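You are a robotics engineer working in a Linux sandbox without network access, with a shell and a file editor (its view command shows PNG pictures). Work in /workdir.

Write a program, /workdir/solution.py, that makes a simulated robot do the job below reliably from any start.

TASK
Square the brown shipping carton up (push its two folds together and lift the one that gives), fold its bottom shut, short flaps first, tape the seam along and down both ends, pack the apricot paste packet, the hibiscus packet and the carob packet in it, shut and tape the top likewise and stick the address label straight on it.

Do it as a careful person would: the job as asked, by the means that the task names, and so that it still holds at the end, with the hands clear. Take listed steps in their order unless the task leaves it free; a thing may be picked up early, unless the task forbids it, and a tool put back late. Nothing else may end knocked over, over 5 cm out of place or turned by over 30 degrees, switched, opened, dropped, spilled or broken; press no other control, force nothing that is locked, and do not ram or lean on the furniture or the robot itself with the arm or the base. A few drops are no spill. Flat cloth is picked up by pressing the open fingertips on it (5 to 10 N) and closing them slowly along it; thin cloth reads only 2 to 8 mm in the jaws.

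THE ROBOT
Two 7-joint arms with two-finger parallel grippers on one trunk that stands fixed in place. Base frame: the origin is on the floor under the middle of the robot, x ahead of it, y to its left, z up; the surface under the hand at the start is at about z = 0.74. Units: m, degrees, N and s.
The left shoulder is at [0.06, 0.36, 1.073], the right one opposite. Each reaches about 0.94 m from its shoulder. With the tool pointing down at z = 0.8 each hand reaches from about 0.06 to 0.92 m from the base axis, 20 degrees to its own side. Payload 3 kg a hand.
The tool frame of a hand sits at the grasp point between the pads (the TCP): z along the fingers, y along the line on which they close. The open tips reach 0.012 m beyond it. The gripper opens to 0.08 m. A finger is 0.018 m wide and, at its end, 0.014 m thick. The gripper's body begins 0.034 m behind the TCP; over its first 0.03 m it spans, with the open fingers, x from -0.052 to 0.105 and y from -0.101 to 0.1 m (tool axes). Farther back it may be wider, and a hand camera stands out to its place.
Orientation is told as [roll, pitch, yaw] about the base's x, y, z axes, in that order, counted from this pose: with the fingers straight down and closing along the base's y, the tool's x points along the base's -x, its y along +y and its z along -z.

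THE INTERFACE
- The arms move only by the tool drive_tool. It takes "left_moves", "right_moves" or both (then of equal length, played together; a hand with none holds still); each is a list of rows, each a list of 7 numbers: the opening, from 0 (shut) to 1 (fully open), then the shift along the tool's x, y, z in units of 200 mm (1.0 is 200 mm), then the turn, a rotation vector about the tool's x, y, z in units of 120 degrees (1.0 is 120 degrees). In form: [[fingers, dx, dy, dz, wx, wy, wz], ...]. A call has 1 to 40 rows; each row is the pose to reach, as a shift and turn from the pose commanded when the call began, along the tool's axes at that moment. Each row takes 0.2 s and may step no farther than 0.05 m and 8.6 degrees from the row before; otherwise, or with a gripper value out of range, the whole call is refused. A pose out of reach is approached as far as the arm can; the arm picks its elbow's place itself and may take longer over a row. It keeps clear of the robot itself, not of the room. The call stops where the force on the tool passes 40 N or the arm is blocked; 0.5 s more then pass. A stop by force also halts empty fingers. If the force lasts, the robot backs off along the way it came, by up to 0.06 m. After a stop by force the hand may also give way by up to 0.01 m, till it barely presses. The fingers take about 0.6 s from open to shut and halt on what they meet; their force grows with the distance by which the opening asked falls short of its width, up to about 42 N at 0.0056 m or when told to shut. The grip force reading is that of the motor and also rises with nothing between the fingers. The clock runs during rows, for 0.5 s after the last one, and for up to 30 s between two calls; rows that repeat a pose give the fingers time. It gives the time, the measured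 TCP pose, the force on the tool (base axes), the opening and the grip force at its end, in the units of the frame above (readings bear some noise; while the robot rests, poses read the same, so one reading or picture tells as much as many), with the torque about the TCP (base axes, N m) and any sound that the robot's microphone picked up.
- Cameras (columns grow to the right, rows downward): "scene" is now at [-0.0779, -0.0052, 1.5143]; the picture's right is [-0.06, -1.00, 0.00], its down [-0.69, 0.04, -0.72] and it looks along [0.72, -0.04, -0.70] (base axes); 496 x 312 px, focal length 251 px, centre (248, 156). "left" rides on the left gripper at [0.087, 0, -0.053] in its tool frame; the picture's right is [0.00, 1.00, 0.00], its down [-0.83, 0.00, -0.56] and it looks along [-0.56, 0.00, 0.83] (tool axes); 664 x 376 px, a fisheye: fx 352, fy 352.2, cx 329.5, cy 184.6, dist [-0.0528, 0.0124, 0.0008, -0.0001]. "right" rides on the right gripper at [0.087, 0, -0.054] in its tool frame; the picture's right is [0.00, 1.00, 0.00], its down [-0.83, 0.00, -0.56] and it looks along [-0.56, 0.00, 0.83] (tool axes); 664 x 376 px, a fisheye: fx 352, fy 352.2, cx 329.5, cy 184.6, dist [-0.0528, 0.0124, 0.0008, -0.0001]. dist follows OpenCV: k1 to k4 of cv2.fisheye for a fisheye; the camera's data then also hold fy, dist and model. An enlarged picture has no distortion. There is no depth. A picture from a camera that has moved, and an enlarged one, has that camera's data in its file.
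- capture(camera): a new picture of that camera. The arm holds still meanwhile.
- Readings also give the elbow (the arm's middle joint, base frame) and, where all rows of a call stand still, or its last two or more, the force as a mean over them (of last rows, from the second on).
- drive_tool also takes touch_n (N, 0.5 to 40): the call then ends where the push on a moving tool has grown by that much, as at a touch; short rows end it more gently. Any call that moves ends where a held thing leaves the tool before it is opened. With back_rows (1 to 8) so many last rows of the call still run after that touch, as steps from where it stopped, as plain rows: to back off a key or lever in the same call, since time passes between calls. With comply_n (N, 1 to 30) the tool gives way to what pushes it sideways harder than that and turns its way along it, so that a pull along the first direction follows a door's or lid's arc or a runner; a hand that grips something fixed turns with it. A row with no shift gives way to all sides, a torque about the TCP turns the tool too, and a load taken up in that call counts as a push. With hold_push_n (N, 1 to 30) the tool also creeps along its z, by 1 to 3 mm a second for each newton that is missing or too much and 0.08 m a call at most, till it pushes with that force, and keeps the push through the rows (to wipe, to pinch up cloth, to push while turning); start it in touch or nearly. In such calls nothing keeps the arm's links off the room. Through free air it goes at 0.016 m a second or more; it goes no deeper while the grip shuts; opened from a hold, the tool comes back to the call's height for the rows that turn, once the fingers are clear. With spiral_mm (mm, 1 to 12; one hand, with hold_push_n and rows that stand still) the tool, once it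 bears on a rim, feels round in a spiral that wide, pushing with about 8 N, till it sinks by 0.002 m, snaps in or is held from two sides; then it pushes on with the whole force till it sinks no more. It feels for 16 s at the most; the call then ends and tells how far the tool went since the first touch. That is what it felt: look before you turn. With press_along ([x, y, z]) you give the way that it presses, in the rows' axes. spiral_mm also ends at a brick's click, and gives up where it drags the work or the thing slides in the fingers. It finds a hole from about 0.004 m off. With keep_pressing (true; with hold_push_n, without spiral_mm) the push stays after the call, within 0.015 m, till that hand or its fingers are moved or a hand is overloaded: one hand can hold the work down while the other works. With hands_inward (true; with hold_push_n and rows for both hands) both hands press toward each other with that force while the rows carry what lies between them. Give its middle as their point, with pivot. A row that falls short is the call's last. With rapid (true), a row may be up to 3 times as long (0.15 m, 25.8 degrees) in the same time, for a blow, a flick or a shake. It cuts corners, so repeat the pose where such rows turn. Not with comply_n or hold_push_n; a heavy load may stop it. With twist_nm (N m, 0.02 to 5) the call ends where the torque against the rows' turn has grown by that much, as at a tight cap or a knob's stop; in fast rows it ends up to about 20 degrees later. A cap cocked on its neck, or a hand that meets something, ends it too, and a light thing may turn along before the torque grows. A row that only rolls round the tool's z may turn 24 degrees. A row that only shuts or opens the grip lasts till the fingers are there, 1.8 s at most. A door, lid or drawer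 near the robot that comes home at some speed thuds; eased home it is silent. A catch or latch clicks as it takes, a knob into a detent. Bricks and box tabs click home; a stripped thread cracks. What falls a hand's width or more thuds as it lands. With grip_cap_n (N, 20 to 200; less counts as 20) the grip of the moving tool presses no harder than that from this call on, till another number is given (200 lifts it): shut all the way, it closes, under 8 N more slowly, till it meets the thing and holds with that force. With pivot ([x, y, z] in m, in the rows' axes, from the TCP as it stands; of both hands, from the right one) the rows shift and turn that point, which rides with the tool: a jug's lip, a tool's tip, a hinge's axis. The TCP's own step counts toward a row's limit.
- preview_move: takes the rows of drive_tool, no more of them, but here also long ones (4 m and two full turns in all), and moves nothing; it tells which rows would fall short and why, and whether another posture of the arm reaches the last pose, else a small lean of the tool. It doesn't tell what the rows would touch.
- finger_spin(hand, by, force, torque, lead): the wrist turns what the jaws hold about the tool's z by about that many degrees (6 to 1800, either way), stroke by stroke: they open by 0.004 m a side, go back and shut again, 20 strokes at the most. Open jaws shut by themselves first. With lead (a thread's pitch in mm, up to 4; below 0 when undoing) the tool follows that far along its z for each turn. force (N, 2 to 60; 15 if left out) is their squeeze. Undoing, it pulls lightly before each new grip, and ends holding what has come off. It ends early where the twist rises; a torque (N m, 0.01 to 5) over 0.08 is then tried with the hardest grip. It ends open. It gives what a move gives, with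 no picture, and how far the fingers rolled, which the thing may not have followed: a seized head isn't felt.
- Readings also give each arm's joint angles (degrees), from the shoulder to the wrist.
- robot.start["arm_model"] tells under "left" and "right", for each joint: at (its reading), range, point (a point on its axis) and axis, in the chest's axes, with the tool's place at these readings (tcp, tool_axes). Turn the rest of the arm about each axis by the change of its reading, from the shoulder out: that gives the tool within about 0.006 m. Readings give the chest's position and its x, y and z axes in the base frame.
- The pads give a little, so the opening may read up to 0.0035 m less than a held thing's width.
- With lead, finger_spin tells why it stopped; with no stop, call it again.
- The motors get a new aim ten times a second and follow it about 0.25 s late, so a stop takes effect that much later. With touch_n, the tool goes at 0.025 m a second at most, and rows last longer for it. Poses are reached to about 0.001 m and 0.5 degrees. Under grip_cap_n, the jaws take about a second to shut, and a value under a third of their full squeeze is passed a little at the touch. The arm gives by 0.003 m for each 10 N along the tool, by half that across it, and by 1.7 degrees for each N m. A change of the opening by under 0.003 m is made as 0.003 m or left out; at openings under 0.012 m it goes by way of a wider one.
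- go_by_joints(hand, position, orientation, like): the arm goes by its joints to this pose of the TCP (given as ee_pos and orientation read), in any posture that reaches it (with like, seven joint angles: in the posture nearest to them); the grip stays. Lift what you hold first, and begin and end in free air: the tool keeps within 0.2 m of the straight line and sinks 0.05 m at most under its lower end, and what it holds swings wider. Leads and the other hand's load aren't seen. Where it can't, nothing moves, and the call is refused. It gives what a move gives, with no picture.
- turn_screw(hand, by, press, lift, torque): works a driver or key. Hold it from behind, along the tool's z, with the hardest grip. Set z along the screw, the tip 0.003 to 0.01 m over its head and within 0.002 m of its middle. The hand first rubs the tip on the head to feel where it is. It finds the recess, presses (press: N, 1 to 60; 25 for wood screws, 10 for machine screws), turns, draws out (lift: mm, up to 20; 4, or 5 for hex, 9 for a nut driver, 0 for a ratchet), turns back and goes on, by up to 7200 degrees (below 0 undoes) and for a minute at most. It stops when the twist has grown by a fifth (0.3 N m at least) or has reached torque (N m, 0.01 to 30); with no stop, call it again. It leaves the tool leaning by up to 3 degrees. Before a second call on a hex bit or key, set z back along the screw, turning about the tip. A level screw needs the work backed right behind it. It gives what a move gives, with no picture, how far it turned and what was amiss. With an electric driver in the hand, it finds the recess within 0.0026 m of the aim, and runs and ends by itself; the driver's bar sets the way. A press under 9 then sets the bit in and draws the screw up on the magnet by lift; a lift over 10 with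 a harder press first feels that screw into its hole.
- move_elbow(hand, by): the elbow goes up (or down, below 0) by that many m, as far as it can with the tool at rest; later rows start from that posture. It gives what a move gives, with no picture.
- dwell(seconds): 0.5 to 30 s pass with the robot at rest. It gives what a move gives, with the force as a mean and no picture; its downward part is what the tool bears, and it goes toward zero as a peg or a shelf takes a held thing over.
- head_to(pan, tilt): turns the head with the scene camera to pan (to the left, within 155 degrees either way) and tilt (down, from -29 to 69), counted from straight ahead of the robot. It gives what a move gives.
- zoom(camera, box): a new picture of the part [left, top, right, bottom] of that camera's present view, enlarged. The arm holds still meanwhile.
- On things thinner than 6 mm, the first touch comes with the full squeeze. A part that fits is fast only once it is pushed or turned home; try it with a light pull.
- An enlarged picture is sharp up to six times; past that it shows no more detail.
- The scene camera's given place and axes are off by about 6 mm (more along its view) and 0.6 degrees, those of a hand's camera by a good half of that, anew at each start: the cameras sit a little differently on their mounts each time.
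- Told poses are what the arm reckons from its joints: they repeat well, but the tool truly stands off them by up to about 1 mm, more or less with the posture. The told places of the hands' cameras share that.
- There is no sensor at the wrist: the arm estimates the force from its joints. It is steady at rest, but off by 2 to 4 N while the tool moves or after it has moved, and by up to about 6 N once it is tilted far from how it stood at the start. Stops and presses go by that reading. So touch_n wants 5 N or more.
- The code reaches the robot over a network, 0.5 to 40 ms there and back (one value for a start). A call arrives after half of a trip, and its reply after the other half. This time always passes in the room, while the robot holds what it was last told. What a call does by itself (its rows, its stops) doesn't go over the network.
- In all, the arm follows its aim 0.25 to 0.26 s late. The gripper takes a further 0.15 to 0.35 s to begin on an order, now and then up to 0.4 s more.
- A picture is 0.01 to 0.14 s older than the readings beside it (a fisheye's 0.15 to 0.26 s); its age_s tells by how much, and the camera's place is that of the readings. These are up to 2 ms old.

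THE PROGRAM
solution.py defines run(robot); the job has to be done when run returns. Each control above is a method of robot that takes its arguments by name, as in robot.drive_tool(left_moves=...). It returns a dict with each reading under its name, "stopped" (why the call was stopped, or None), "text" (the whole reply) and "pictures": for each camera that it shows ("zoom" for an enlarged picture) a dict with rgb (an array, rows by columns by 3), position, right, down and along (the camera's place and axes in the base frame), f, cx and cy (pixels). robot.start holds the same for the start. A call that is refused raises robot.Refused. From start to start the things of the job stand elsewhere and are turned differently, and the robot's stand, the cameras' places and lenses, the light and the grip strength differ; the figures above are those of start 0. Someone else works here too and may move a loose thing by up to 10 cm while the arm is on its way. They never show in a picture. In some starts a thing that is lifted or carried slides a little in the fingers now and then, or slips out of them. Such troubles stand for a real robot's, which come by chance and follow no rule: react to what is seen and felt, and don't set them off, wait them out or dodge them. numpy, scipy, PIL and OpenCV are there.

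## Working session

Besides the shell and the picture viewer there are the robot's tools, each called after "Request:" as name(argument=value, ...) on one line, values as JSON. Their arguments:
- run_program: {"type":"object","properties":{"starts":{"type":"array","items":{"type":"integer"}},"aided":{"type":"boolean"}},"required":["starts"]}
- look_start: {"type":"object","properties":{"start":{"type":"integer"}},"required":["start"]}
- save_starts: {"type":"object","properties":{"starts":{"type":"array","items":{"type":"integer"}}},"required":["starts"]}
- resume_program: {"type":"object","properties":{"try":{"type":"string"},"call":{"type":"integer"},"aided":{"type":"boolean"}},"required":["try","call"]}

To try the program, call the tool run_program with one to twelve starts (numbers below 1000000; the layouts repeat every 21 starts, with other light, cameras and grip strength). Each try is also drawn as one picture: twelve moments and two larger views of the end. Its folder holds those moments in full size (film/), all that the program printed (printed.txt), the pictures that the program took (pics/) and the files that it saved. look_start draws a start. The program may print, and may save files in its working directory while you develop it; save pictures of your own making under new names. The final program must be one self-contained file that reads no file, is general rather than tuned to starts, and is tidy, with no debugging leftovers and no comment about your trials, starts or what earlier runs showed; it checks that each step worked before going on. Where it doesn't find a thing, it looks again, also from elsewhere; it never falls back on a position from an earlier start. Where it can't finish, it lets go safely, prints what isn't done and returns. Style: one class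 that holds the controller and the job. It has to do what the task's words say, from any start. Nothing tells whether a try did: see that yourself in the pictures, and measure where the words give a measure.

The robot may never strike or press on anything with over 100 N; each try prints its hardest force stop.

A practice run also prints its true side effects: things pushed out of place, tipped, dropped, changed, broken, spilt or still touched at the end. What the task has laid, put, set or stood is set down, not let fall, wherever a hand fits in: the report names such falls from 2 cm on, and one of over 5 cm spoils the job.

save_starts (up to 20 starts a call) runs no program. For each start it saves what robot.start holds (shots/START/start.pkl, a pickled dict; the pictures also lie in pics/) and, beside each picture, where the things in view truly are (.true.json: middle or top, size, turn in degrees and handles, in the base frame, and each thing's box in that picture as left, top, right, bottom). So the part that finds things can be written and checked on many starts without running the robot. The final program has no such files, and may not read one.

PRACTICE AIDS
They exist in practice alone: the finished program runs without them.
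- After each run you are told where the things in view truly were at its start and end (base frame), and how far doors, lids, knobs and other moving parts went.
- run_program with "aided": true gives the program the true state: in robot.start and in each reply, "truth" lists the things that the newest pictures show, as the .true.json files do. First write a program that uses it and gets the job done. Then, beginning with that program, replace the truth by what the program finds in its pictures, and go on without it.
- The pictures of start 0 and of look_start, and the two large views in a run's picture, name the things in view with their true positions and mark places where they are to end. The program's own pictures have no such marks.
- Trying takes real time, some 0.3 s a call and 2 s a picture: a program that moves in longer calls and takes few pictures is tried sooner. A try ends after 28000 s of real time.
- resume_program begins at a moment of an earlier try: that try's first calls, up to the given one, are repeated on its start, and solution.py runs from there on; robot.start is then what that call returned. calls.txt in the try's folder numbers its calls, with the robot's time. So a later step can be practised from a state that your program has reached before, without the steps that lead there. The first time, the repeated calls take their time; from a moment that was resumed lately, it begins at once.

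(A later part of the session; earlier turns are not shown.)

```bash
cd /workdir && cat src/head.py src/b_poses.py
```

```text
"""Makes up a flat shipping carton, packs three packets in it, tapes it shut and labels it, with two arms.

Things are found by fitting coloured models to the cameras' pictures. A place is (x, y, yaw) on the table;
lengths are in m, angles in degrees and forces in N.
"""


# Goals of the hands: dicts from a hand to (position, axes, opening). A way is a list of goals.
# A grasp is a way that begins where the hand looks at the thing and ends with the jaws shut on it and two goals that lift it.

LOW_RIM, HIGH_RIM = TABLE + WALL + BOARD, TABLE + WALL + FLAP
TIP, HEEL, TOE = vec(0, 0, 0.012), vec(-0.009, 0, 0.012), vec(0.009, 0, 0.012)

# The gun's frame: from the roll's middle along the handle to the head, to the left of that and up, as it lies.
ROLLER, GRIP, GUN_TILT = vec(0.104, -0.056, 0), vec(-0.064, -0.022, 0.007), 5
GUN = np.vstack([beads((-0.177, -0.022, 0), (-0.067, -0.022, 0), 4, 0.017), beads(ROLLER - 0.015 * Z, ROLLER + 0.015 * Z, 2, 0.015),
                 [(0.028 * cos(a), 0.028 * sin(a), 0, 0.033) for a in range(0, 360, 60)], (0.063, -0.041, 0, 0.028)])
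GUN_AXES = axes(-X * sin(GUN_TILT) - Z * cos(GUN_TILT), -X)
GUN_IN_HAND = carried(GUN, -GRIP @ GUN_AXES, GUN_AXES.T)


def frame(x, y, yaw):
    return vec(x, y, 0), heading(yaw)


def pressing(hand, place, spin, lean):
    """Fingertips on the middle of the flat carton."""
    centre, u = frame(*place)
    return {hand: (*placing(centre + (TABLE + 0.004) * Z, leaning(turn(Z, spin) @ u, lean, -1), TOE if lean else TIP), 1.0)}


def folding(place, camera, angle, push, press=0.0):
    """The left hand behind the fold that stays down and the right hand on the other, the short walls raised by angle."""
    middle, u = frame(*place)
    foot = middle + u * (run_in(angle) - HALF_FLAT) + TABLE * Z
    lean = np.interp(angle, (40, 68), (0, 23))
    p, R = placing(foot + push * u + (0.001 + 0.018 * sin(lean)) * Z, leaning(u, lean, -1), HEEL)
    body = p + R @ vec(-0.052, 0, -0.04) - foot
    p -= u * max(0, body @ u - body[2] * cos(angle) / max(sin(angle), 0.01) + BOARD - push)
    fold = foot + 2 * HALF_LONG * u + 2 * HALF_WIDE * (cos(angle) * u + sin(angle) * Z)
    fold += (0.0015 + 0.004 * max(0, cos(angle)) - press) * Z + (np.interp(angle, (60, 88), (0.018, -0.003)) - push) * u
    slanted = leaning(-u, np.interp(angle, (60, 90, 135), (8, 20, 35)), camera)
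    return {"left": (p, R, 0.25), "right": (*placing(fold, slanted, HEEL if camera > 0 else TOE), 0.7)}


def between(start, end, f):
    return start + f * vec(*(end - start)[:2], wrap(end[2] - start[2]))


def near(place, other, distance, angle, period=360):
    return math.dist(place[:2], other[:2]) < distance and abs(wrap(place[2] - other[2], period)) < angle


def tumbling(start, end, shape, tilt, f, gap, lift=0.0):
    """Both hands on the carton's sides, the part f through a quarter turn that brings its near side up.

    The yaws of start and end point to the left hand. The shape gives half the width between the hands, how far the
    carton reaches behind and below the fingertips, how far above its middle these are and the hands' lean.
    The hands point ahead by tilt at first."""
    half, back, below, above, lean = shape
    centre, k = frame(*between(start, end, f))
    centre -= left_of(k) * above * f
    d = -Z * cos(tilt - 90 * f) - left_of(k) * sin(tilt - 90 * f)
    centre[2] = TABLE + back * sin(90 * f) + below * cos(90 * f) + lift
    return {hand: (*placing(centre - n * (half + gap), axes(n * sin(lean) + d * cos(lean), d * sin(lean) - n * cos(lean)), HEEL), 0.6)
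            for hand, n in (("left", -k), ("right", k))}


TUBE_UP = (HALF_LONG + BOARD, HALF_TUBE, 0.09, 0.0165, 50)
BOX_OVER = (HALF_WIDE + BOARD, HALF_LONG + BOARD, 0.1, 0, 55)
BOX_UP = (HALF_WIDE + BOARD, 0.075, HALF_LONG + BOARD, 0, 50)
TUMBLE_WAY = [(0, 0.015), (0.25, 0, 0.015), (0.5, 0, 0.015), (0.75, 0, 0.015), (1, 0.006), (1, 0.02, 0.025)]


def tucking(place, rim, along, up, jaws=1.0):
    """The inner finger of each hand at a short flap, so far inside and above its hinge."""
    centre, k = frame(*place)
    goals = {}
    for hand, n in (("left", -k), ("right", k)):
        R = axes(n * sin(20) - Z * cos(20), left_of(k))
        finger = TIP + Y * (0.007 + 0.04 * jaws) * np.sign(R[:, 1] @ n)
        goals[hand] = (*placing(centre + n * (along - HALF_LONG) + Z * (rim - BOARD + up), R, finger), jaws)
    return goals


def closing(place, rim, bend, radius=None):
    """The hands on the outsides of the long flaps, which are bent inwards by bend."""
    centre, t = frame(*place)
    radius = radius or np.interp(bend, (45, 75), (0.059, 0.048))
    return {hand: (*placing(centre + n * (radius * sin(bend) - BOARD * cos(bend) - HALF_WIDE)
                            + Z * (rim + radius * cos(bend) + BOARD * sin(bend)), leaning(n, 38, -1), TOE if bend > 52 else HEEL), 0.7)
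            for hand, n in (("left", -left_of(t)), ("right", left_of(t)))}


def holding(hand, place, back=0.0, up=0.0):
    """One hand's fingertips on both short flaps of the packed carton, close to the long flap on its own side."""
    centre, t = frame(*place)
    n = left_of(t) * (1 if hand == "right" else -1)
    return {hand: (*placing(centre + n * (0.028 - HALF_WIDE - back) + Z * (LOW_RIM - 0.006 + up), leaning(n, 12, -1), TIP), 1.0)}


def spreading(place, half, bend):
    """The hands on the insides of the flaps that stand half from the centre, which are bent outwards by bend."""
    centre, k = frame(*place)
    hinge = LOW_RIM - BOARD * (half > HALF_WIDE)
    return {hand: (*placing(centre + n * (half + 0.052 * sin(bend)) + Z * (hinge + 0.052 * cos(bend)), leaning(-n, 22, -1), TOE), 0.6)
            for hand, n in (("left", k), ("right", -k))}


def pinching(hand, place, rim, side, bend, camera):
    """The jaws round the flap on the side so many degrees from the seam's direction."""
    centre, out = frame(*place[:2], place[2] + side)
    half, hinge = (HALF_WIDE, rim) if side % 180 else (HALF_LONG, rim - BOARD)
    up = Z * cos(bend) - out * sin(bend)
    return {hand: (centre + out * (half + BOARD / 2) + Z * hinge + up * (FLAP - 0.014), axes(-up, camera * left_of(out)), 0.0)}


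def gun_grasps(place):
    """The jaws slide along the handle up to the roll, rolled towards the robot as far as the reach demands.
    In lifting they roll the gun towards its edge, so that it does not droop."""
    def at(roll, ahead, up, jaws):
        return {"left": (centre + R @ (GRIP + ahead * X) + (TABLE + 0.029 + up) * Z, R @ turn(X, roll) @ GUN_AXES, jaws)}

    def way(roll, loose):
        return [at(roll, -0.014, 0.08, 0.7), at(roll, -0.014, 0.035, 0.7), at(roll, -0.014, 0, 0.7), *[at(roll, -0.014, 0, loose)] * 5,
                at(roll, 0.007, 0, loose), at(roll, 0.004, 0, loose), at(roll, 0.004, 0, 0.0), at(42, 0.004, 0.046, 0.0), at(52, 0.004, 0.09, 0.0)]

    centre, R = frame(*place)[0], turn(Z, place[2])
    return [way(roll, 0.35 + (roll / 65) ** 2) for roll in (0, 5, 10, 15, 20, 28)]


def taping(place, top, s, h, lean, aside=0.0, twist=0.0):
    """The gun with its roller s along the seam and h above the top, its handle leaning forwards; the hand leans more by twist."""
    centre, t = frame(*place)
    a, b = -Z * cos(lean) - t * sin(lean), -t * cos(lean) + Z * sin(lean)
    R = np.column_stack([a, b, np.cross(a, b)])
    return {"left": (centre + s * t + aside * left_of(t) + (top + h) * Z + R @ (GRIP - ROLLER), R @ turn(Z, twist) @ GUN_AXES, 0.0)}


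def steadying(place, top, s, spin, lean, camera, jaws=1.0):
    """The right hand's fingertips on the top, on both sides of the seam."""
    centre, t = frame(*place)
    R = leaning(turn(Z, spin) @ t, lean, camera)
    return {"right": (*placing(centre + s * t + top * Z, R, TIP - camera * 0.009 * sin(min(90, 4 * lean)) * X), jaws)}


GUN_WAY = [(-0.03, 0.08, -10, 0.22), (-0.16, 0.04, -25, 0.1), (-0.145, -0.03, -37), (-0.12, 0.015, -25), (-0.075, 0.0125, -25),
           (0.01, 0.0125, 15), (0.1, 0.0125, 50), (0.125, -0.01, 50, 0, 13), (0.15, -0.044, 45)]
AHEAD_OF_GUN = [(0.052, spin, lean, 1) for spin in (55, 45, 65) for lean in (45, 50)]
BEHIND_GUN = [(-0.055, spin, lean, -1) for spin in (0, 30, 60) for lean in (0, 20, 40)]


def packet_grasps(place, height):
    centre, along = frame(*place)
    goals = [{"left": (centre + (TABLE + TRAY + height - 0.006) * Z, turn(along, roll) @ leaning(way * along, 20), 0.85)}
             for roll in (0, 6, -6) for way in (1, -1)]
    return [[moved(goal, 0.04 * Z, 0.04), moved(goal, back=0.035), goal, *(moved(goal, h * Z, jaws=0.0) for h in (0, 0.02, 0.05))] for goal in goals]


def packing(place, along, roll, height):
    centre, k = frame(*place)
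    across = -left_of(k)
    return {"left": (centre + along * k + 0.008 * across + (TABLE + height) * Z, turn(across, roll) @ leaning(across, 20), 0.0)}


OPEN_FLAPS = (0, 0, 0.12, HALF_LONG + 0.057, HALF_WIDE + 0.057, 0.03)
SLOTS = {"apricot paste packet": (-0.056, -25, 0.06), "hibiscus packet": (-0.006, 0, 0.074), "carob packet": (0.058, 25, 0.068)}


def label_grasp(bend, d, lean):
    """The jaws round the label's free third, which begins at bend."""
    return {"right": (*placing(bend, axes(d * sin(lean) - Z * cos(lean), left_of(d)), (0, 0, 0.033)), 0.0)}


def label_grasps(place):
    middle, d = frame(*place)
    goal = label_grasp(middle - d * LABEL_LONG / 6 + (TABLE + FEEDER) * Z, d, 55)
    return [[moved(goal, 0.04 * Z, 0.04, 0.8), moved(goal, -0.04 * d, jaws=0.8), goal, moved(goal, 0.03 * d + 0.075 * Z), moved(goal, 0.02 * d + 0.13 * Z)]]


def labelling(place, slope):
    """The label with its far edge on the top and the rest sloping up to the jaws."""
    centre, t = frame(*place)
    edge = centre + t * LABEL_LONG / 2 + (LOW_RIM + 0.0005) * Z
    return label_grasp(edge + (LABEL_LONG * 2 / 3 + 0.001 * (1 - slope / 45)) * (Z * sin(slope) - t * cos(slope)), t, 45 + slope / 3)


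def dabbing(place, s, up):
    """The hand that laid the label, with its lower fingertip s along it and so far above it."""
    centre, t = frame(*place)
    R = axes(t * sin(30) - Z * cos(30), left_of(t))
    return {"right": (*placing(centre + s * t + (LOW_RIM + up) * Z, R, TIP - 0.02 * Y * np.sign(R[2, 1])), 0.16)}


def only(hand, goals):
    return {hand: goals[hand]}


def moved(goals, by=0.0, back=0.0, jaws=None):
    """The same goals shifted, drawn back along the fingers or with another opening."""
    return {hand: (p + by - back * R[:, 2], R, opening if jaws is None else jaws) for hand, (p, R, opening) in goals.items()}


def legs(way, step, swing):
    """A way cut into straight legs of so many m and degrees at most."""
    path = way[:1]
    for goal in way[1:]:
        moves = {hand: (p, R, goal[hand][0] - p, Rotation.from_matrix(R.T @ goal[hand][1]).as_rotvec()) for hand, (p, R, _) in path[-1].items()}
        count = max(math.ceil(max(1, np.linalg.norm(shift) / step, math.degrees(np.linalg.norm(w)) / swing)) for _, _, shift, w in moves.values())
        path += [{hand: (p + shift * f, R @ Rotation.from_rotvec(w * f).as_matrix(), goal[hand][2]) for hand, (p, R, shift, w) in moves.items()}
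                 for f in np.arange(1, count + 1) / count]
    return path
```

```bash
cd /workdir && cat src/d_look.py && cat dev/mk.sh dev/dbg.py dev/ed.py dev/lg.sh dev/sum.sh && cat tmp/x1.py
```

```text
    # ---------------------------------------------------------------- looking

    def blind(self, camera):
        """Spheres round the parts of the robot that a camera may have in view, and round the gun while it is held."""
        parts = [carried(fingers(self.aim[hand][2]), *self.pose(hand)) + (0, 0, 0, 0.004) if hand == camera else
                 spheres(hand, self.reading(hand, "joint angles"), self.aim[hand][2]) + (0, 0, 0, 0.015) for hand in HANDS]
        if self.load == "tape gun":
            parts.append(carried(GUN_IN_HAND, *self.pose("left")) + (0, 0, 0, 0.012))
        return np.vstack(parts)

    def shoot(self, camera, corners=None):
        """A new picture with what is needed to chart it; that of the head is enlarged round the given corners."""
        if camera in HANDS:
            self.wait(0.5)
            picture = self.robot.capture(camera=camera)["pictures"][camera]
        else:
            pixels = np.clip(project(self.head, corners), 0, self.head["rgb"].shape[1::-1])
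            picture = shifted(self.robot.zoom(camera=camera, box=[int(v) for v in (*pixels.min(0), *pixels.max(0))])["pictures"]["zoom"], *self.skew)
        return picture, self.tint[camera], self.blind(camera), self.table

    def on_table(self, x, y):
        front, ahead = frame(*self.table)
        return 0 < (vec(x, y, 0) - front) @ ahead < WORK_DEPTH and abs((vec(x, y, 0) - front) @ left_of(ahead)) < TABLE_WIDTH / 2

    def find_table(self, shots):
        views = [chart(*shot, vec(0.8, 0, TABLE), 1.2, 0.01) for shot in shots]
        rows, columns = np.nonzero(sum(view["table"] for view in views) > 0.5)
        if len(rows) < 1000:
            raise RuntimeError("the table is not in view")
        middle = views[0]["corner"] + 0.01 * vec(np.median(columns), np.median(rows), 0)
        fits = [fit(views, table_model, (*(middle - 0.35 * heading(yaw))[:2], yaw), (0.08, 0.08, 10)) for yaw in range(-60, 61, 30)]
        self.table = max(fits, key=lambda place: agreement(views, table_model(*place)))

    def choose_parks(self):
        """Finds each hand a place that is clear of the walls, of the other arm's work and of the head's view of the table's middle."""
        def cost(hand, goal):
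            strain, (balls,) = self.sweep(hand, [goal])
            apart = math.dist(goal[hand][0][:2], middle[:2])
            return strain + self.crowding(balls, 0.05) + max(0, -gap(balls[4:], view)) / 0.01 + max(apart - 0.55, 10 * (0.55 - apart))

        front, ahead = frame(*self.table)
        eye, middle = vec(*self.robot.start["pictures"]["scene"]["position"]), front + 0.2 * ahead + 0.05 * left_of(ahead) + 0.85 * Z
        view = np.array([(*(eye + (middle - eye) * f), 0.27 * f) for f in np.linspace(0.2, 1, 12)])
        for hand in HANDS:
            goals = [{hand: (SHOULDER[hand] + 0.42 * heading(bearing) + 0.05 * Z, leaning(ahead, 0, -1), 1.0)} for bearing in range(-60, 61, 5)]
            self.parks.update(min(goals, key=functools.partial(cost, hand)))
        self.robot.head_to(pan=yaw_of(middle - eye), tilt=42)
        self.head = self.robot.capture(camera="scene")["pictures"]["scene"]

    def spot(self, name, shot, centre, span, pitch):
        """How like a thing the best match in one picture is, and its place. A good match where it was seen last counts first."""
        model, colour, size, height = THINGS[name]
        views = [chart(*shot, flat(centre) + (TABLE + height) * Z, span, pitch)]
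        fits = [fit(views, model, self.places[name])] if name in self.places else []
        if not fits or likeness(views, model(*fits[0])) < 0.45:
            fits += search(views, model, colour, size, self.on_table)
        return max(((likeness(views, model(*place)), place) for place in fits if abs(place - centre)[:2].max() < span - 0.04),
                   key=lambda match: match[0], default=(-1, None))

    def survey(self, *names):
        """Looks for things from the parking places and, while one is missing, from along the table's edge."""
        front, ahead = frame(*self.table)
        self.park()
        shots = [self.shoot(hand) for hand in HANDS] + [self.shoot("scene", block(*self.table, (0.25, 0, 0.05), (0.25, 0.62, 0.05)))]
        viewpoints = [("left", 0.33), ("right", -0.3), ("left", 0.05), ("right", -0.05)]
        while True:
            for name in list(names):
                sightings = [self.spot(name, shot, front + 0.23 * ahead, 0.65, 0.003) for shot in shots]
                best, place = max(sightings, key=lambda sighting: sighting[0])
                if best > LIKE:
                    alike = [other for like, other in sightings if like > 0.7 * best and math.dist(other[:2], place[:2]) < 0.03]
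                    self.places[name] = vec(*np.mean(alike, 0)[:2], place[2])
                    names = [other for other in names if other != name]
            if not names:
                return
            if not viewpoints:
                raise RuntimeError("not found: " + ", ".join(names))
            hand, side = viewpoints.pop(0)
            self.swing_to(hand, self.hover({hand: (front + 0.08 * ahead + side * left_of(ahead), leaning(ahead, 0, -1), 1.0)}, 1.1))
            shots = [self.shoot(hand)]
            self.park(hand)

    def see_carton(self, model, *guesses):
        """The carton's place and shape in the head's picture, near one of the guesses or wherever it has got to."""
        x, y, yaw, *shape = guesses[0]
        shot = self.shoot("scene", block(x, y, 0, (0, 0, 0.12), (0.24, 0.28, 0.12)))
        views = [chart(*shot, vec(x, y, TABLE + 0.08), 0.36, 0.0016, blur=1.5)]
        fits = [fit(views, model, guess) for guess in guesses]
        if max(likeness(views, model(*values)) for values in fits) < 0.5:
            fits += search(views, model, "brown", 0.2, self.on_table, yaw + vec(-24, -12, 0, 12, 24), shape)
        values = max(fits, key=lambda values: agreement(views, model(*values)))
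        if likeness(views, model(*values)) < 0.3:
            raise RuntimeError("the carton does not have the shape that it should")
        return values

    def see_flat(self, *guesses):
        self.park()
        self.places["carton"] = self.see_carton(flat_model, *guesses)
        return self.places["carton"]

    def measure_box(self, place, short, long):
        """Measures the standing carton; the arguments tell where it is expected and how its flaps are bent."""
        values = self.see_carton(box_model(self.rim), (*place, short, long))
        self.box, self.bends = values[:3], values[3:]

    def see_box(self, place, short, long):
        self.park()
        self.measure_box(place, short, long)

    def see_label(self, model, place, height):
        """How like a model the head's picture is round a place, and the place that fits best."""
        shot = self.shoot("scene", block(*place, (0, 0, height), (0.14, 0.14, 0.04)))
        views = [chart(*shot, vec(*place[:2], TABLE + height), 0.15, 0.0012, blur=1.5)]
        found = fit(views, model, place, (0.005, 0.005, 3))
        return likeness(views, model(*found)), found

    def measure_flat(self):
        """Measures the flat carton from two opposite sides, so that a hand camera's errors cancel, and sets the head right by it."""
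        self.skew = np.eye(3), np.zeros(3)
        before = self.see_flat(self.places["carton"])
        centre = frame(*before)[0]
        hand = min(HANDS, key=lambda hand: np.linalg.norm(centre - SHOULDER[hand]))
        out = unit(flat(centre - SHOULDER[hand]))
        fits, slots = [], 0
        for d in (left_of(out), -left_of(out)):
            self.approach({hand: (centre - 0.08 * out - 0.11 * d + 1.02 * Z, leaning(d, 0, -1), 1.0)}, height=1.02)
            views = [chart(*self.shoot(hand), centre + (TABLE + 0.01) * Z, 0.3, 0.0012, blur=2)]
            fits.append(fit(views, flat_model, before))
            slots += agreement(views, slots_model(*fits[-1])) - agreement(views, slots_model(*fits[-1] + 180 * Z))
        after = self.see_flat(before)
        if math.dist(before[:2], after[:2]) > 0.012 or math.dist(fits[0][:2], fits[1][:2]) > 0.05:
            raise RuntimeError("the carton has moved")
        seen, true = self.see_carton(flat_model, (*after, 0)), np.mean(fits, 0)
        spin = turn(Z, true[2] - seen[2])
        self.skew = spin, flat(true) - spin @ flat(seen) - Z * seen[3] / 1000
        self.places["carton"] = true + 180 * (slots < 0) * Z

    def reach_for(self, name, grasps):
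        """Brings a hand close to a thing, looking at it from there until it is where it was thought; gives the easiest grasp."""
        for _ in range(4):
            place = self.places[name]
            choice = self.easiest(grasps(place), name, 0.5 * np.arange(len(grasps(place))))
            way = grasps(place)[choice]
            (hand,) = way[0]
            self.approach(*way)
            like, found = self.spot(name, self.shoot(hand), place, 0.22, 0.0012)
            if like > LIKE:
                found[2] = place[2] + wrap(found[2] - place[2], 180 if name in PACKETS else 360)
                self.places[name] = found
                if near(found, place, 0.02, 12):
                    return grasps(found)[choice][1:]
            else:
                self.survey(name)
        raise RuntimeError(f"the {name} was not where it had been seen")
#!/bin/bash
# mk.sh first last tries [run folders to take the state from; RUN:STEP gives another first step]
cd /workdir; cat src/a_geo.py src/a_see.py src/b_poses.py src/c_arms.py src/d_look.py src/e_steps.py dev/dbg.py > solution.py
python3 - "$@" <<'P'
import sys,pickle,base64,zlib
first,last,tries=map(int,sys.argv[1:4]); s='\ndef run(robot):\n    j=Dev(robot); first=%d\n'%first
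if len(sys.argv)>4:
    ds=[]
    for r in sys.argv[4:]:
        r,k=(r.split(':')+[first])[:2]; r=r.replace('runs/','')
        d=pickle.load(open('runs/%s/state%02d.pkl'%(r,int(k)),'rb')); print(r,'resume at call',d['n']); ds.append({**d,'first':int(k),'head':{**d['head'],'rgb':0*d['head']['rgb']}})
    s+='    import base64,zlib; ds=pickle.loads(zlib.decompress(base64.b64decode(%r)))\n'%base64.b64encode(zlib.compress(pickle.dumps(ds)))
    s+='    d=min(ds,key=lambda d:sum(math.dist(d["aim"][h][0],j.aim[h][0]) for h in HANDS)+0.001*abs(d.get("time",j.state["time"])-j.state["time"])+(math.dist(d["C"],j.robot.T["C"]["centre"]) if "C" in d and "C" in j.robot.T else 0)); j.robot.n=d.pop("n"); first=d.pop("first"); j.__dict__.update(d)\n'
open('solution.py','a').write(s+'    j.drive(first,%d,%d)\n'%(last,tries))
P
python3 -m pyflakes solution.py 2>/dev/null; python3 -c "import ast;ast.parse(open('solution.py').read())"


# ---- development helpers
import sys, pickle, copy, traceback, time as _time
class Slow(BaseException): pass
_LOG=open('log.txt','w')
def log(*a): _LOG.write(' '.join(str(x) for x in a)+'\n'); _LOG.flush()
def truth(out): return {t['name'].replace('brown shipping carton','C').strip():t for t in out.get('truth',[])}
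def fmt(a,k=1,n=0): return '['+' '.join('%.*f'%(n,x*k) for x in a)+']'
def where():
    f=sys._getframe(); names=[]
    while f:
        n=f.f_code.co_name
        if n not in ('where','f','<module>','<listcomp>','<genexpr>','<lambda>','<dictcomp>','run','drive','move'): names.append(n)
        if n=='drive': break
        f=f.f_back
    return '.'.join(names[::-1])
def true_place(T,name):
    k={'carton':'C','label':'address label','tape gun':'red tape gun'}.get(name,name)
    if k not in T: return None
    c=vec(*T[k]['centre']); y=T[k]['yaw']; a=heading(y)
    if name=='carton': c=c+0.07*a
    if name=='label': y+=90
    if name=='tape gun': c=c+0.037*a+0.006*left_of(a)
    return vec(c[0],c[1],y)
class Spy:
    def __init__(s,r): s.r=r; s.start=r.start; s.Refused=r.Refused; s.n=0; s.T=truth(r.start); s.t=r.start["time"]; s.slow=0; s.patience=2500; s.tell=4
    def __getattr__(s,name):
        def f(**kw):
            s.n+=1; t0=_time.time()
            try: o=getattr(s.r,name)(**kw)
            except s.Refused as e:
                log('#%d'%s.n,where(),name,'REFUSED',str(e)[:200])
                if _time.time()-t0>200: log('   NOTE SLOW',s.n,_time.time()-t0); raise Slow
                raise
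            dt=_time.time()-t0; rt=max(1,o.get('time',s.t)-s.t); s.t=o.get('time',s.t)
            if dt>20+12*rt:
                log('   NOTE SLOW',s.n,'%.0f s for %.1f'%(dt,rt)); s.slow+=dt
                if s.slow>s.patience: raise Slow
            s.T.update(truth(o)); T=truth(o); line='#%d t%.0f %s %s'%(s.n,o.get('time',-1),where(),name[:2])+(' REAL%.0f'%dt if dt>s.tell+3*rt else '')
            for h in HANDS:
                if h+'_moves' in kw or kw.get('hand')==h: line+=' | %s%s F%s T%s o%.1f q%s'%(h[0].upper(),fmt(o[h+'_ee_pos'],1000),fmt(o[h+'_wrist_force']),fmt(o[h+'_torque'],1,2),1000*o[h+'_opening'],fmt(o[h+'_joint angles']))
            line+=' || '+' '.join('%s=%.0f'%(''.join(w[0] for w in n.split()[1:]),t['now']) for n,t in sorted(T.items()) if 'now' in t and abs(t['now'])>1.5 and 'back wall' not in n)
            if 'C' in T: line+=' C%s y%.0f t%s'%(fmt(T['C']['centre'],1000),T['C']['yaw'],T['C']['tilt'])
            if 'left_opening' in o and o['left_grip_force']>8 and o['left_opening']>0.01:
                Rh=Rotation.from_euler('xyz',o['left_orientation'],degrees=True).as_matrix()@TOOL_DOWN
                for n,t in T.items():
                    d=Rh.T@(vec(*t.get('centre',(0,0,0)))-o['left_ee_pos'])
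                    if (n=='red tape gun' and np.linalg.norm(d)<0.12) or (n.endswith('packet') and np.linalg.norm(d)<0.04): line+=' HELD '+n[:5]+fmt(d,1000)+'g%.0f'%o['left_grip_force']+' tilt%s/%.0f'%(t['tilt'],math.degrees(math.acos((Rh@GUN_AXES.T)[2,2])))
            log(line)
            note=[l[:200] for l in o['text'].split('\n') if name in('drive_tool','go_by_joints','dwell') and not l.startswith(('left_','right_','time','chest','head','truth','left joints','right joints','stops so far','hardest press'))]
            if note: log('   NOTE',s.n,note)
            return o
        return f
class Dev(Job):
    def __init__(s,robot): super().__init__(Spy(robot)); s.k=0; s.dump=[]
    def shoot(s,camera,corners=None):
        shot=super().shoot(camera,corners); s.k+=1
        pickle.dump({'n':s.robot.n,'camera':camera,'where':where(),'tint':shot[1],'blind':shot[2],'skew':s.skew,'T':s.robot.T,'table':s.table,'places':dict(s.places),'rim':s.rim,'box':s.box,'bends':s.bends},open('shot%03d.pkl'%s.robot.n,'wb')); return shot
    def spot(s,name,shot,centre,span,pitch):
        like,p=super().spot(name,shot,centre,span,pitch); t=true_place(s.robot.T,name)
        log('   SPOT',name,'%.2f'%like,p is not None and fmt(p*(1000,1000,1)),'err',None if t is None or p is None else fmt((*1000*(p-t)[:2],wrap(p[2]-t[2],180)))); return like,p
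    def see_carton(s,model,*guess):
        global likeness
        keep=likeness
        def spy(*a): s.like=keep(*a); return s.like
        likeness=spy
        try: v=super().see_carton(model,*guess)
        finally: likeness=keep
        T=s.robot.T; t=None
        if 'C' in T:
            c=flat(T['C']['centre']); u=heading(T['C']['yaw']); n=left_of(u)
            t=c+0.07*u if model is flat_model else c+u*(0.07-run_in(v[3])) if model is tube_model else c+n*0.0718*np.sign(n@(flat(v[:3])-c))
        log('   SEE',model.__name__,'%.2f'%s.like,fmt(v[:2],1000),fmt(v[2:]),'err',t is not None and fmt((*1000*(v[:2]-t[:2]),wrap(v[2]-T['C']['yaw'],180)),1,1)); return v
    def see_label(s,model,place,height):
        like,p=super().see_label(model,place,height); t=true_place(s.robot.T,'label')
        log('   LABEL',model.__name__,'%.2f'%like,'off',fmt((p-place)*(1000,1000,1),1,1),'true off',t is not None and fmt((*1000*(t-place)[:2],wrap(t[2]-place[2],180)),1,1)); return like,p
    def measure_flat(s):
        super().measure_flat(); t=true_place(s.robot.T,'carton'); p=s.places['carton']
        log('   FLAT',fmt(p*(1000,1000,1)),'skew',fmt(s.skew[1]+s.skew[0]@flat(p)-flat(p),1000,1),'%.1f'%yaw_of(s.skew[0][:,0]),'err',t is not None and fmt((*1000*(p-t)[:2],wrap(p[2]-t[2])),1,1))
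    def best_place(s,costs,yaws):
        p=super().best_place(costs,yaws); log('   PLAN',costs.__name__,fmt(p*(1000,1000,1)),fmt(costs(p),1,1)); return p
    KEEP=('homes','aim','tint','places','parks','load','table','head','bench','berth','dock','box','bends','skew','rim','taped','creased')
    def back_off(s):
        try: super().back_off()
        except Exception as e: log('BACKOFF FAILED',repr(e)); raise
    def drive(s,first=0,last=99,tries=2):
        class Stop(Exception): pass
        def wrapped(k,what,step):
            n=[0]
            def f():
                if not n[0]: pickle.dump({'n':s.robot.n,'time':s.state['time'],**{a:copy.deepcopy(getattr(s,a)) for a in s.KEEP}},open('state%02d.pkl'%k,'wb'))
                n[0]+=1; log('STEP',k,what,'at call',s.robot.n,'t=%.0f'%s.state['time'])
                try: step()
                except (RuntimeError,s.robot.Refused) as e:
                    log('FAILED',k,repr(e),'|',' < '.join('%s:%d'%(f.name,f.lineno) for f in traceback.extract_tb(e.__traceback__)[::-1]))
                    if n[0]>=tries: print('GAVE UP',k,what,e); raise Stop
                    raise
            return what,f
        steps=[wrapped(k,*x) for k,x in list(enumerate(s.steps()))[first:last]]; s.steps=lambda:list(steps)
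        try: s.work(); log('DONE t=%.0f'%s.state['time'])
        except (Stop,Slow): pass
def sub(p,a,b):
    p='/workdir/'+p; s=open(p).read(); assert s.count(a)==1,(p,a,s.count(a)); open(p,'w').write(s.replace(a,b))
def redef(p,name,new):
    """replace a def (method or function) by new text"""
    import re
    p='/workdir/'+p; s=open(p).read(); m=re.search(r'^( *)def %s\(.*?(?=^\n+(?:\1)?\S|\Z)'%name,s,re.S|re.M)
    L=s.split('\n'); i=s[:m.start()].count('\n'); ind=len(m.group(1)); j=i+1
    while j<len(L) and (not L[j].strip() or len(L[j])-len(L[j].lstrip())>ind): j+=1
    while not L[j-1].strip(): j-=1
    open(p,'w').write('\n'.join(L[:i]+(new.strip('\n').split('\n') if new else [])+L[j+(not new):]))
#!/bin/bash
# lg.sh run from to : calls from..to without pictures and free moves (A=1 all), joint angles with Q=1, torques with T=1, flaps with P=1
awk -v a=$2 -v b=${3:-9999} '/^#/{n=substr($1,2)+0} n>=a && n<=b' /workdir/runs/$1/log.txt | grep -v " dw ||.*shoot\|shoot.* dw\| ca ||\| zo ||" | if [ -z "$A" ]; then grep -v "^#.*\(swing_to\|rise\) "; else cat; fi | sed 's/see_carton.see_carton/see/; s/^\(\S*\) t[0-9]* \(work.\)\?attempt\./\1 /; s/back_off.back_off/BACK/; s/ dr |//; s/[lrfb]bf=90 //g; s/[lr]w=8[789] //g; s/ t90//; s/; the commanded pose is now the measured one//; s/ (the readings are from after the stop)//; s/, approached as far as the arm can//' | if [ -z "$Q" ]; then sed 's/ q\[[^]]*\]//g'; else cat; fi | if [ -z "$T" ]; then sed 's/ T\[[^]]*\]//g'; else cat; fi | if [ -z "$P" ]; then sed 's/[a-z]*=-\?[0-9]* //g'; else cat; fi | cut -c1-${W:-200}
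#!/bin/bash
# sum.sh run-prefix [pattern] [width]
for d in /workdir/runs/$1*; do echo "== $(basename $d)"; grep -h "${2:-FAILED\|NOTE\|DONE}" $d/log.txt | sed "s/, 'hardest press[^']*'//; s/; the commanded pose is now the measured one//; s/ < f:.*//; s/RuntimeError//; s/, approached as far as the arm can//; s/ (1 is at the shoulder)//; s/ (the readings are from after the stop)//" | grep -v "heard\|\['hardest press" | cut -c1-${3:-200} | head -${N:-14}; done

def trial(s,*a):
    s.robot.n=180; s.aim={'left':(*s.pose('left'),0.0),'right':(*s.pose('right'),1.0)}; s.load='tape gun'
    t=heading(22); n=left_of(t); s.wait(1); free=s.reading('left','torque')@n; f0=s.reading('left','wrist_force')@t
    s.move(s.here('left',by=0.006*Z),step=0.003)
    for k in range(16):
        s.sounds=''
        s.move(s.here('left',by=-0.003*t),step=0.003); log('   EXP',3*k+3,'torque %.2f force %.1f opening %.1f'%(free-s.reading('left','torque')@n,s.reading('left','wrist_force')@t-f0,1000*s.reading('left','opening')),s.sounds)
        if 'snap' in s.sounds: break
Dev.drive=trial
```

```bash
cd /workdir && cat dev/t65.py; python3 dev/t65.py 082 | cut -c1-260; T=1 dev/lg.sh 082_start5 140 185 | grep -A1 "run_tape" | cut -c1-170 | head -70
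```

```text
exec(open('/workdir/src/a_geo.py').read())
import re,glob,sys
for f in sorted(glob.glob('/workdir/runs/%s*/log.txt'%sys.argv[1])):
    L=open(f).read().split('\n'); cur=None
    for i,l in enumerate(L):
        if not l.startswith('#'): continue
        if 'press_wall' in l:
            g=lambda k:vec(*map(float,re.search(k+r'\[([^]]*)\]',l)[1].split()))
            R=forward('left',g(' q'))[1]; t=R[:,1]*(1,1,0); t=unit(t)*np.sign(t[0]); n=left_of(t)
            T,F,p=g(' T')@n,g(' F')@t,g(' L')@t
            if cur is None: cur=(T,F,p); s=''
            s+=' %.0f:%.1f/%.0f%s%s'%(p-cur[2],(T-cur[0])/0.143,cur[1]-F,'R' if 'rip' in L[i+1] and 'NOTE' in L[i+1] else '','^' if float(re.search(r' o([\d.]+)',l)[1])>22.15 else '')
        elif cur is not None:
            if T>cur[0]: print(f.split('/')[3],re.search(r'\]g(\d+)',L[i-1] if L[i-1][0]=='#' else L[i-2])[0] if 'HELD' in (L[i-1] if L[i-1][0]=='#' else L[i-2]) else '',s,'  >R' if 'rip' in L[i+1] else '')
            cur=None
082_start10 ]g33  0:0.0/0 2:0.3/-2 7:3.8/2 9:5.0/4R 10:4.9/4 10:5.4/4   >R
082_start12 ]g22  0:0.0/0 5:1.9/1 7:3.3/3 7:3.5/3 14:3.9/2^ 
082_start12 ]g22  0:0.0/0 -1:3.0/3 5:4.0/4 4:4.4/4 6:4.7/4^ 
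082_start12 ]g22  0:0.0/0 -0:1.8/2R 3:1.9/1^ 
082_start14 ]g22  0:0.0/0 1:1.4/2 3:3.5/5 5:4.8/5R 5:4.8/5^ 7:4.9/5^ 8:5.0/5^   >R
082_start14 ]g22  0:0.0/0 2:-0.1/-1 6:-0.2/-1 13:0.1/-1 11:2.5/3 15:4.4/4R 11:3.7/4^ 10:4.5/5^   >R
082_start5 ]g37  0:0.0/0 7:0.1/0 10:-0.0/0 12:1.9/2 15:3.7/4 15:6.2/6R   >R
082_start5 ]g36  0:0.0/0 3:0.3/0 10:0.2/0 9:0.1/1 10:2.5/2 12:3.4/4 15:5.7/5R   >R
082_start8 ]g24  0:0.0/0 8:-0.3/3 5:1.2/2 13:3.5/7R 12:3.9/5^   >R
082_start8 ]g24  0:0.0/0 -2:-0.5/-1 -2:-0.7/0 6:1.0/-0 8:3.1/5R 10:3.5/4^   >R
#146 tape.run_tape L[487 -98 1016] F[-1 2 -2] T[1.00 -0.12 0.33] o21.9 || C[682 61 861] y-154 HELD red t[-29 18 7]g37 tilt89/90
#147 tape.run_tape.press_wall.roll L[500 -93 1015] F[-2 3 -0] T[1.12 -0.14 0.25] o21.9 || C[682 61 861] y-154 HELD red t[-30 18 7]g37 tilt89/90
#148 tape.run_tape.press_wall.roll L[502 -91 1015] F[-2 2 -1] T[1.07 -0.17 0.23] o21.9 || C[682 61 861] y-154 HELD red t[-30 18 7]g37 tilt89/90
#149 tape.run_tape.press_wall.roll L[505 -90 1015] F[-2 2 -2] T[1.13 -0.16 0.20] o21.9 || C[682 61 861] y-154 HELD red t[-30 18 7]g37 tilt89/90
#150 tape.run_tape.press_wall.roll L[507 -89 1015] F[-4 2 -1] T[0.94 0.07 0.29] o21.9 || C[682 61 861] y-154 HELD red t[-31 18 7]g37 tilt89/90
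#151 tape.run_tape.press_wall.roll L[509 -88 1015] F[-6 2 -1] T[0.94 0.35 0.25] o21.9 || C[682 61 861] y-154 HELD red t[-30 18 7]g37 tilt89/90
#152 tape.run_tape.press_wall.roll L[510 -88 1015] F[-8 1 -2] T[0.80 0.68 0.19] o21.9 || C[682 61 861] y-154 HELD red t[-30 18 7]g37 tilt89/90
   NOTE 152 ['heard: rip']
#153 tape.run_tape.roll L[510 -87 1049] F[-7 0 -2] T[0.64 0.68 -0.04] o21.9 || C[682 61 861] y-154 HELD red t[-30 18 7]g36 tilt89/90
   NOTE 153 ['heard: rip, rip']
#154 tape.run_tape.roll L[526 -80 1069] F[-5 4 -2] T[1.11 -0.12 0.31] o21.9 || C[682 61 861] y-154 HELD red t[-30 18 7]g37 tilt89/90
#155 tape.run_tape.press_top.roll L[526 -81 1067] F[-6 3 3] T[1.24 -0.40 0.46] o21.9 || C[682 61 861] y-154 HELD red t[-30 18 7]g37 tilt89/90
#156 tape.run_tape.press_top.roll L[526 -81 1066] F[-6 3 5] T[1.25 -0.62 0.49] o21.9 || C[682 61 861] y-154 HELD red t[-31 18 7]g36 tilt89/90
   NOTE 156 ['heard: rip']
#157 tape.run_tape.roll L[548 -70 1065] F[-6 3 8] T[1.30 -0.69 0.40] o21.9 || C[682 61 861] y-154 HELD red t[-30 18 6]g37 tilt89/90
   NOTE 157 ['heard: rip']
#158 tape.run_tape.let_go.withdraw R[757 14 948] F[-0 2 -1] T[-0.08 -0.11 0.02] o66.1 || C[682 61 861] y-154 HELD red t[-30 18 7]g37 tilt89/90
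#159 tape.run_tape.let_go.withdraw R[822 -132 998] F[-0 3 -1] T[-0.21 -0.06 0.14] o66.1 || C[682 62 861] y-154 HELD red t[-31 18 7]g36 tilt89/90
#160 tape.run_tape.press_top.roll L[612 -43 1087] F[-4 2 6] T[0.97 -0.53 0.26] o21.9 || C[682 62 861] y-154 HELD red t[-30 18 6]g37 tilt89/90
   NOTE 160 ['heard: rip, rip']
#161 tape.run_tape.press_top.roll L[679 -13 1099] F[-5 2 7] T[0.94 -0.43 0.36] o21.9 || C[682 62 861] y-154 HELD red t[-30 17 7]g37 tilt89/90
   NOTE 161 ['heard: rip']
#162 tape.run_tape.press_top.roll L[748 18 1097] F[-6 3 8] T[0.80 -0.05 0.32] o21.9 || C[682 63 861] y-154 HELD red t[-30 17 7]g37 tilt89/90
   NOTE 162 ['heard: rip, rip']
#163 tape.run_tape.press_top.roll L[814 49 1083] F[-5 2 5] T[0.57 0.26 0.55] o21.9 || C[682 63 861] y-154 HELD red t[-31 17 7]g36 tilt90/90
   NOTE 163 ['heard: rip, rip']
#164 tape.run_tape.press_top.roll L[876 77 1059] F[-4 4 4] T[0.87 0.22 0.32] o21.9 || C[682 63 861] y-154 HELD red t[-31 17 7]g37 tilt89/90
   NOTE 164 ['heard: rip']
#165 tape.run_tape.press_top.roll L[876 77 1058] F[-4 4 6] T[0.86 0.29 0.32] o21.9 || C[682 63 861] y-154 HELD red t[-31 17 7]g37 tilt89/90
#166 tape.run_tape.press_top.roll L[897 86 1058] F[-3 3 5] T[0.79 0.23 0.22] o21.9 || C[682 63 861] y-154 HELD red t[-31 17 7]g37 tilt89/90
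   NOTE 166 ['heard: rip, rip']
#168 tape.run_tape.steady.approach R[822 -132 1054] F[-1 2 -0] T[-0.19 -0.08 0.03] o80.1 || C[682 63 861] y-154 HELD red t[-30 17 7]g37 tilt89/90
#170 tape.run_tape.steady.approach R[701 -119 1007] F[-1 2 0] T[-0.15 -0.15 0.01] o80.1 || C[682 63 861] y-154 HELD red t[-30 17 7]g37 tilt89/90
#171 tape.run_tape.steady R[661 -29 986] F[1 1 1] T[-0.06 0.03 0.04] o80.1 || C[682 63 861] y-154 HELD red t[-30 17 7]g37 tilt89/90
#172 tape.run_tape.steady R[660 -28 927] F[-1 1 0] T[-0.10 -0.02 -0.02] o80.1 || C[682 63 861] y-154 HELD red t[-30 17 7]g37 tilt89/90
#173 tape.run_tape.steady R[661 -27 926] F[-3 0 7] T[-0.09 0.03 -0.02] o80.1 || C[682 63 861] y-154 HELD red t[-30 17 7]g37 tilt89/90
#174 tape.run_tape.steady R[661 -27 926] F[-5 -1 12] T[-0.12 0.06 0.00] o80.1 || C[682 63 861] y-154 HELD red t[-30 17 7]g37 tilt89/90
#175 tape.run_tape.steady R[661 -27 926] F[-7 -3 18] T[-0.13 0.10 -0.03] o80.1 || C[682 63 861] y-154 HELD red t[-31 17 7]g37 tilt89/90
#176 tape.run_tape.roll L[926 99 1034] F[-4 3 -1] T[1.31 -0.24 0.52] o21.9 || C[682 63 861] y-154 HELD red t[-31 18 7]g37 tilt89/90
#177 tape.run_tape.press_wall.roll L[926 99 1034] F[-4 3 -1] T[1.32 -0.33 0.47] o21.9 || C[682 63 861] y-154 HELD red t[-30 18 7]g36 tilt89/90
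#178 tape.run_tape.press_wall.roll L[924 98 1034] F[-4 2 -1] T[1.22 -0.29 0.30] o21.9 || C[682 63 861] y-154 HELD red t[-30 17 7]g37 tilt89/90
#179 tape.run_tape.press_wall.roll L[920 96 1034] F[-5 3 -2] T[1.16 -0.27 0.29] o21.9 || C[682 63 861] y-154 HELD red t[-31 17 7]g37 tilt89/90
#180 tape.run_tape.press_wall.roll L[919 96 1034] F[-2 3 -2] T[1.32 -0.69 0.47] o21.9 || C[682 63 861] y-154 HELD red t[-30 17 7]g37 tilt89/90
#181 tape.run_tape.press_wall.roll L[916 96 1035] F[0 4 -2] T[1.46 -0.91 0.50] o21.9 || C[682 63 861] y-154 HELD red t[-31 17 7]g37 tilt89/90
   NOTE 181 ['heard: rip']
#182 tape.run_tape.press_wall.roll L[915 96 1034] F[2 4 -3] T[1.55 -1.16 0.53] o21.9 || C[682 63 861] y-154 HELD red t[-31 17 7]g37 tilt89/90
#183 tape.run_tape.roll L[915 96 1002] F[1 6 -1] T[1.69 -0.94 0.39] o21.9 || C[682 63 861] y-154 HELD red t[-31 17 7]g37 tilt89/90
   NOTE 183 ['heard: rip, rip']
#184 tape.run_tape.roll L[918 95 1002] F[-2 6 -2] T[1.35 -0.68 0.32] o21.9 || C[682 63 861] y-154 HELD red t[-30 17 8]g37 tilt89/90
#185 tape.run_tape L[886 82 1024] F[2 6 -2] T[1.41 -0.90 0.07] o22.1 || C[682 63 861] y-154 HELD red t[-31 17 7]g37 tilt89/90
   NOTE 185 ['heard: snap']
```

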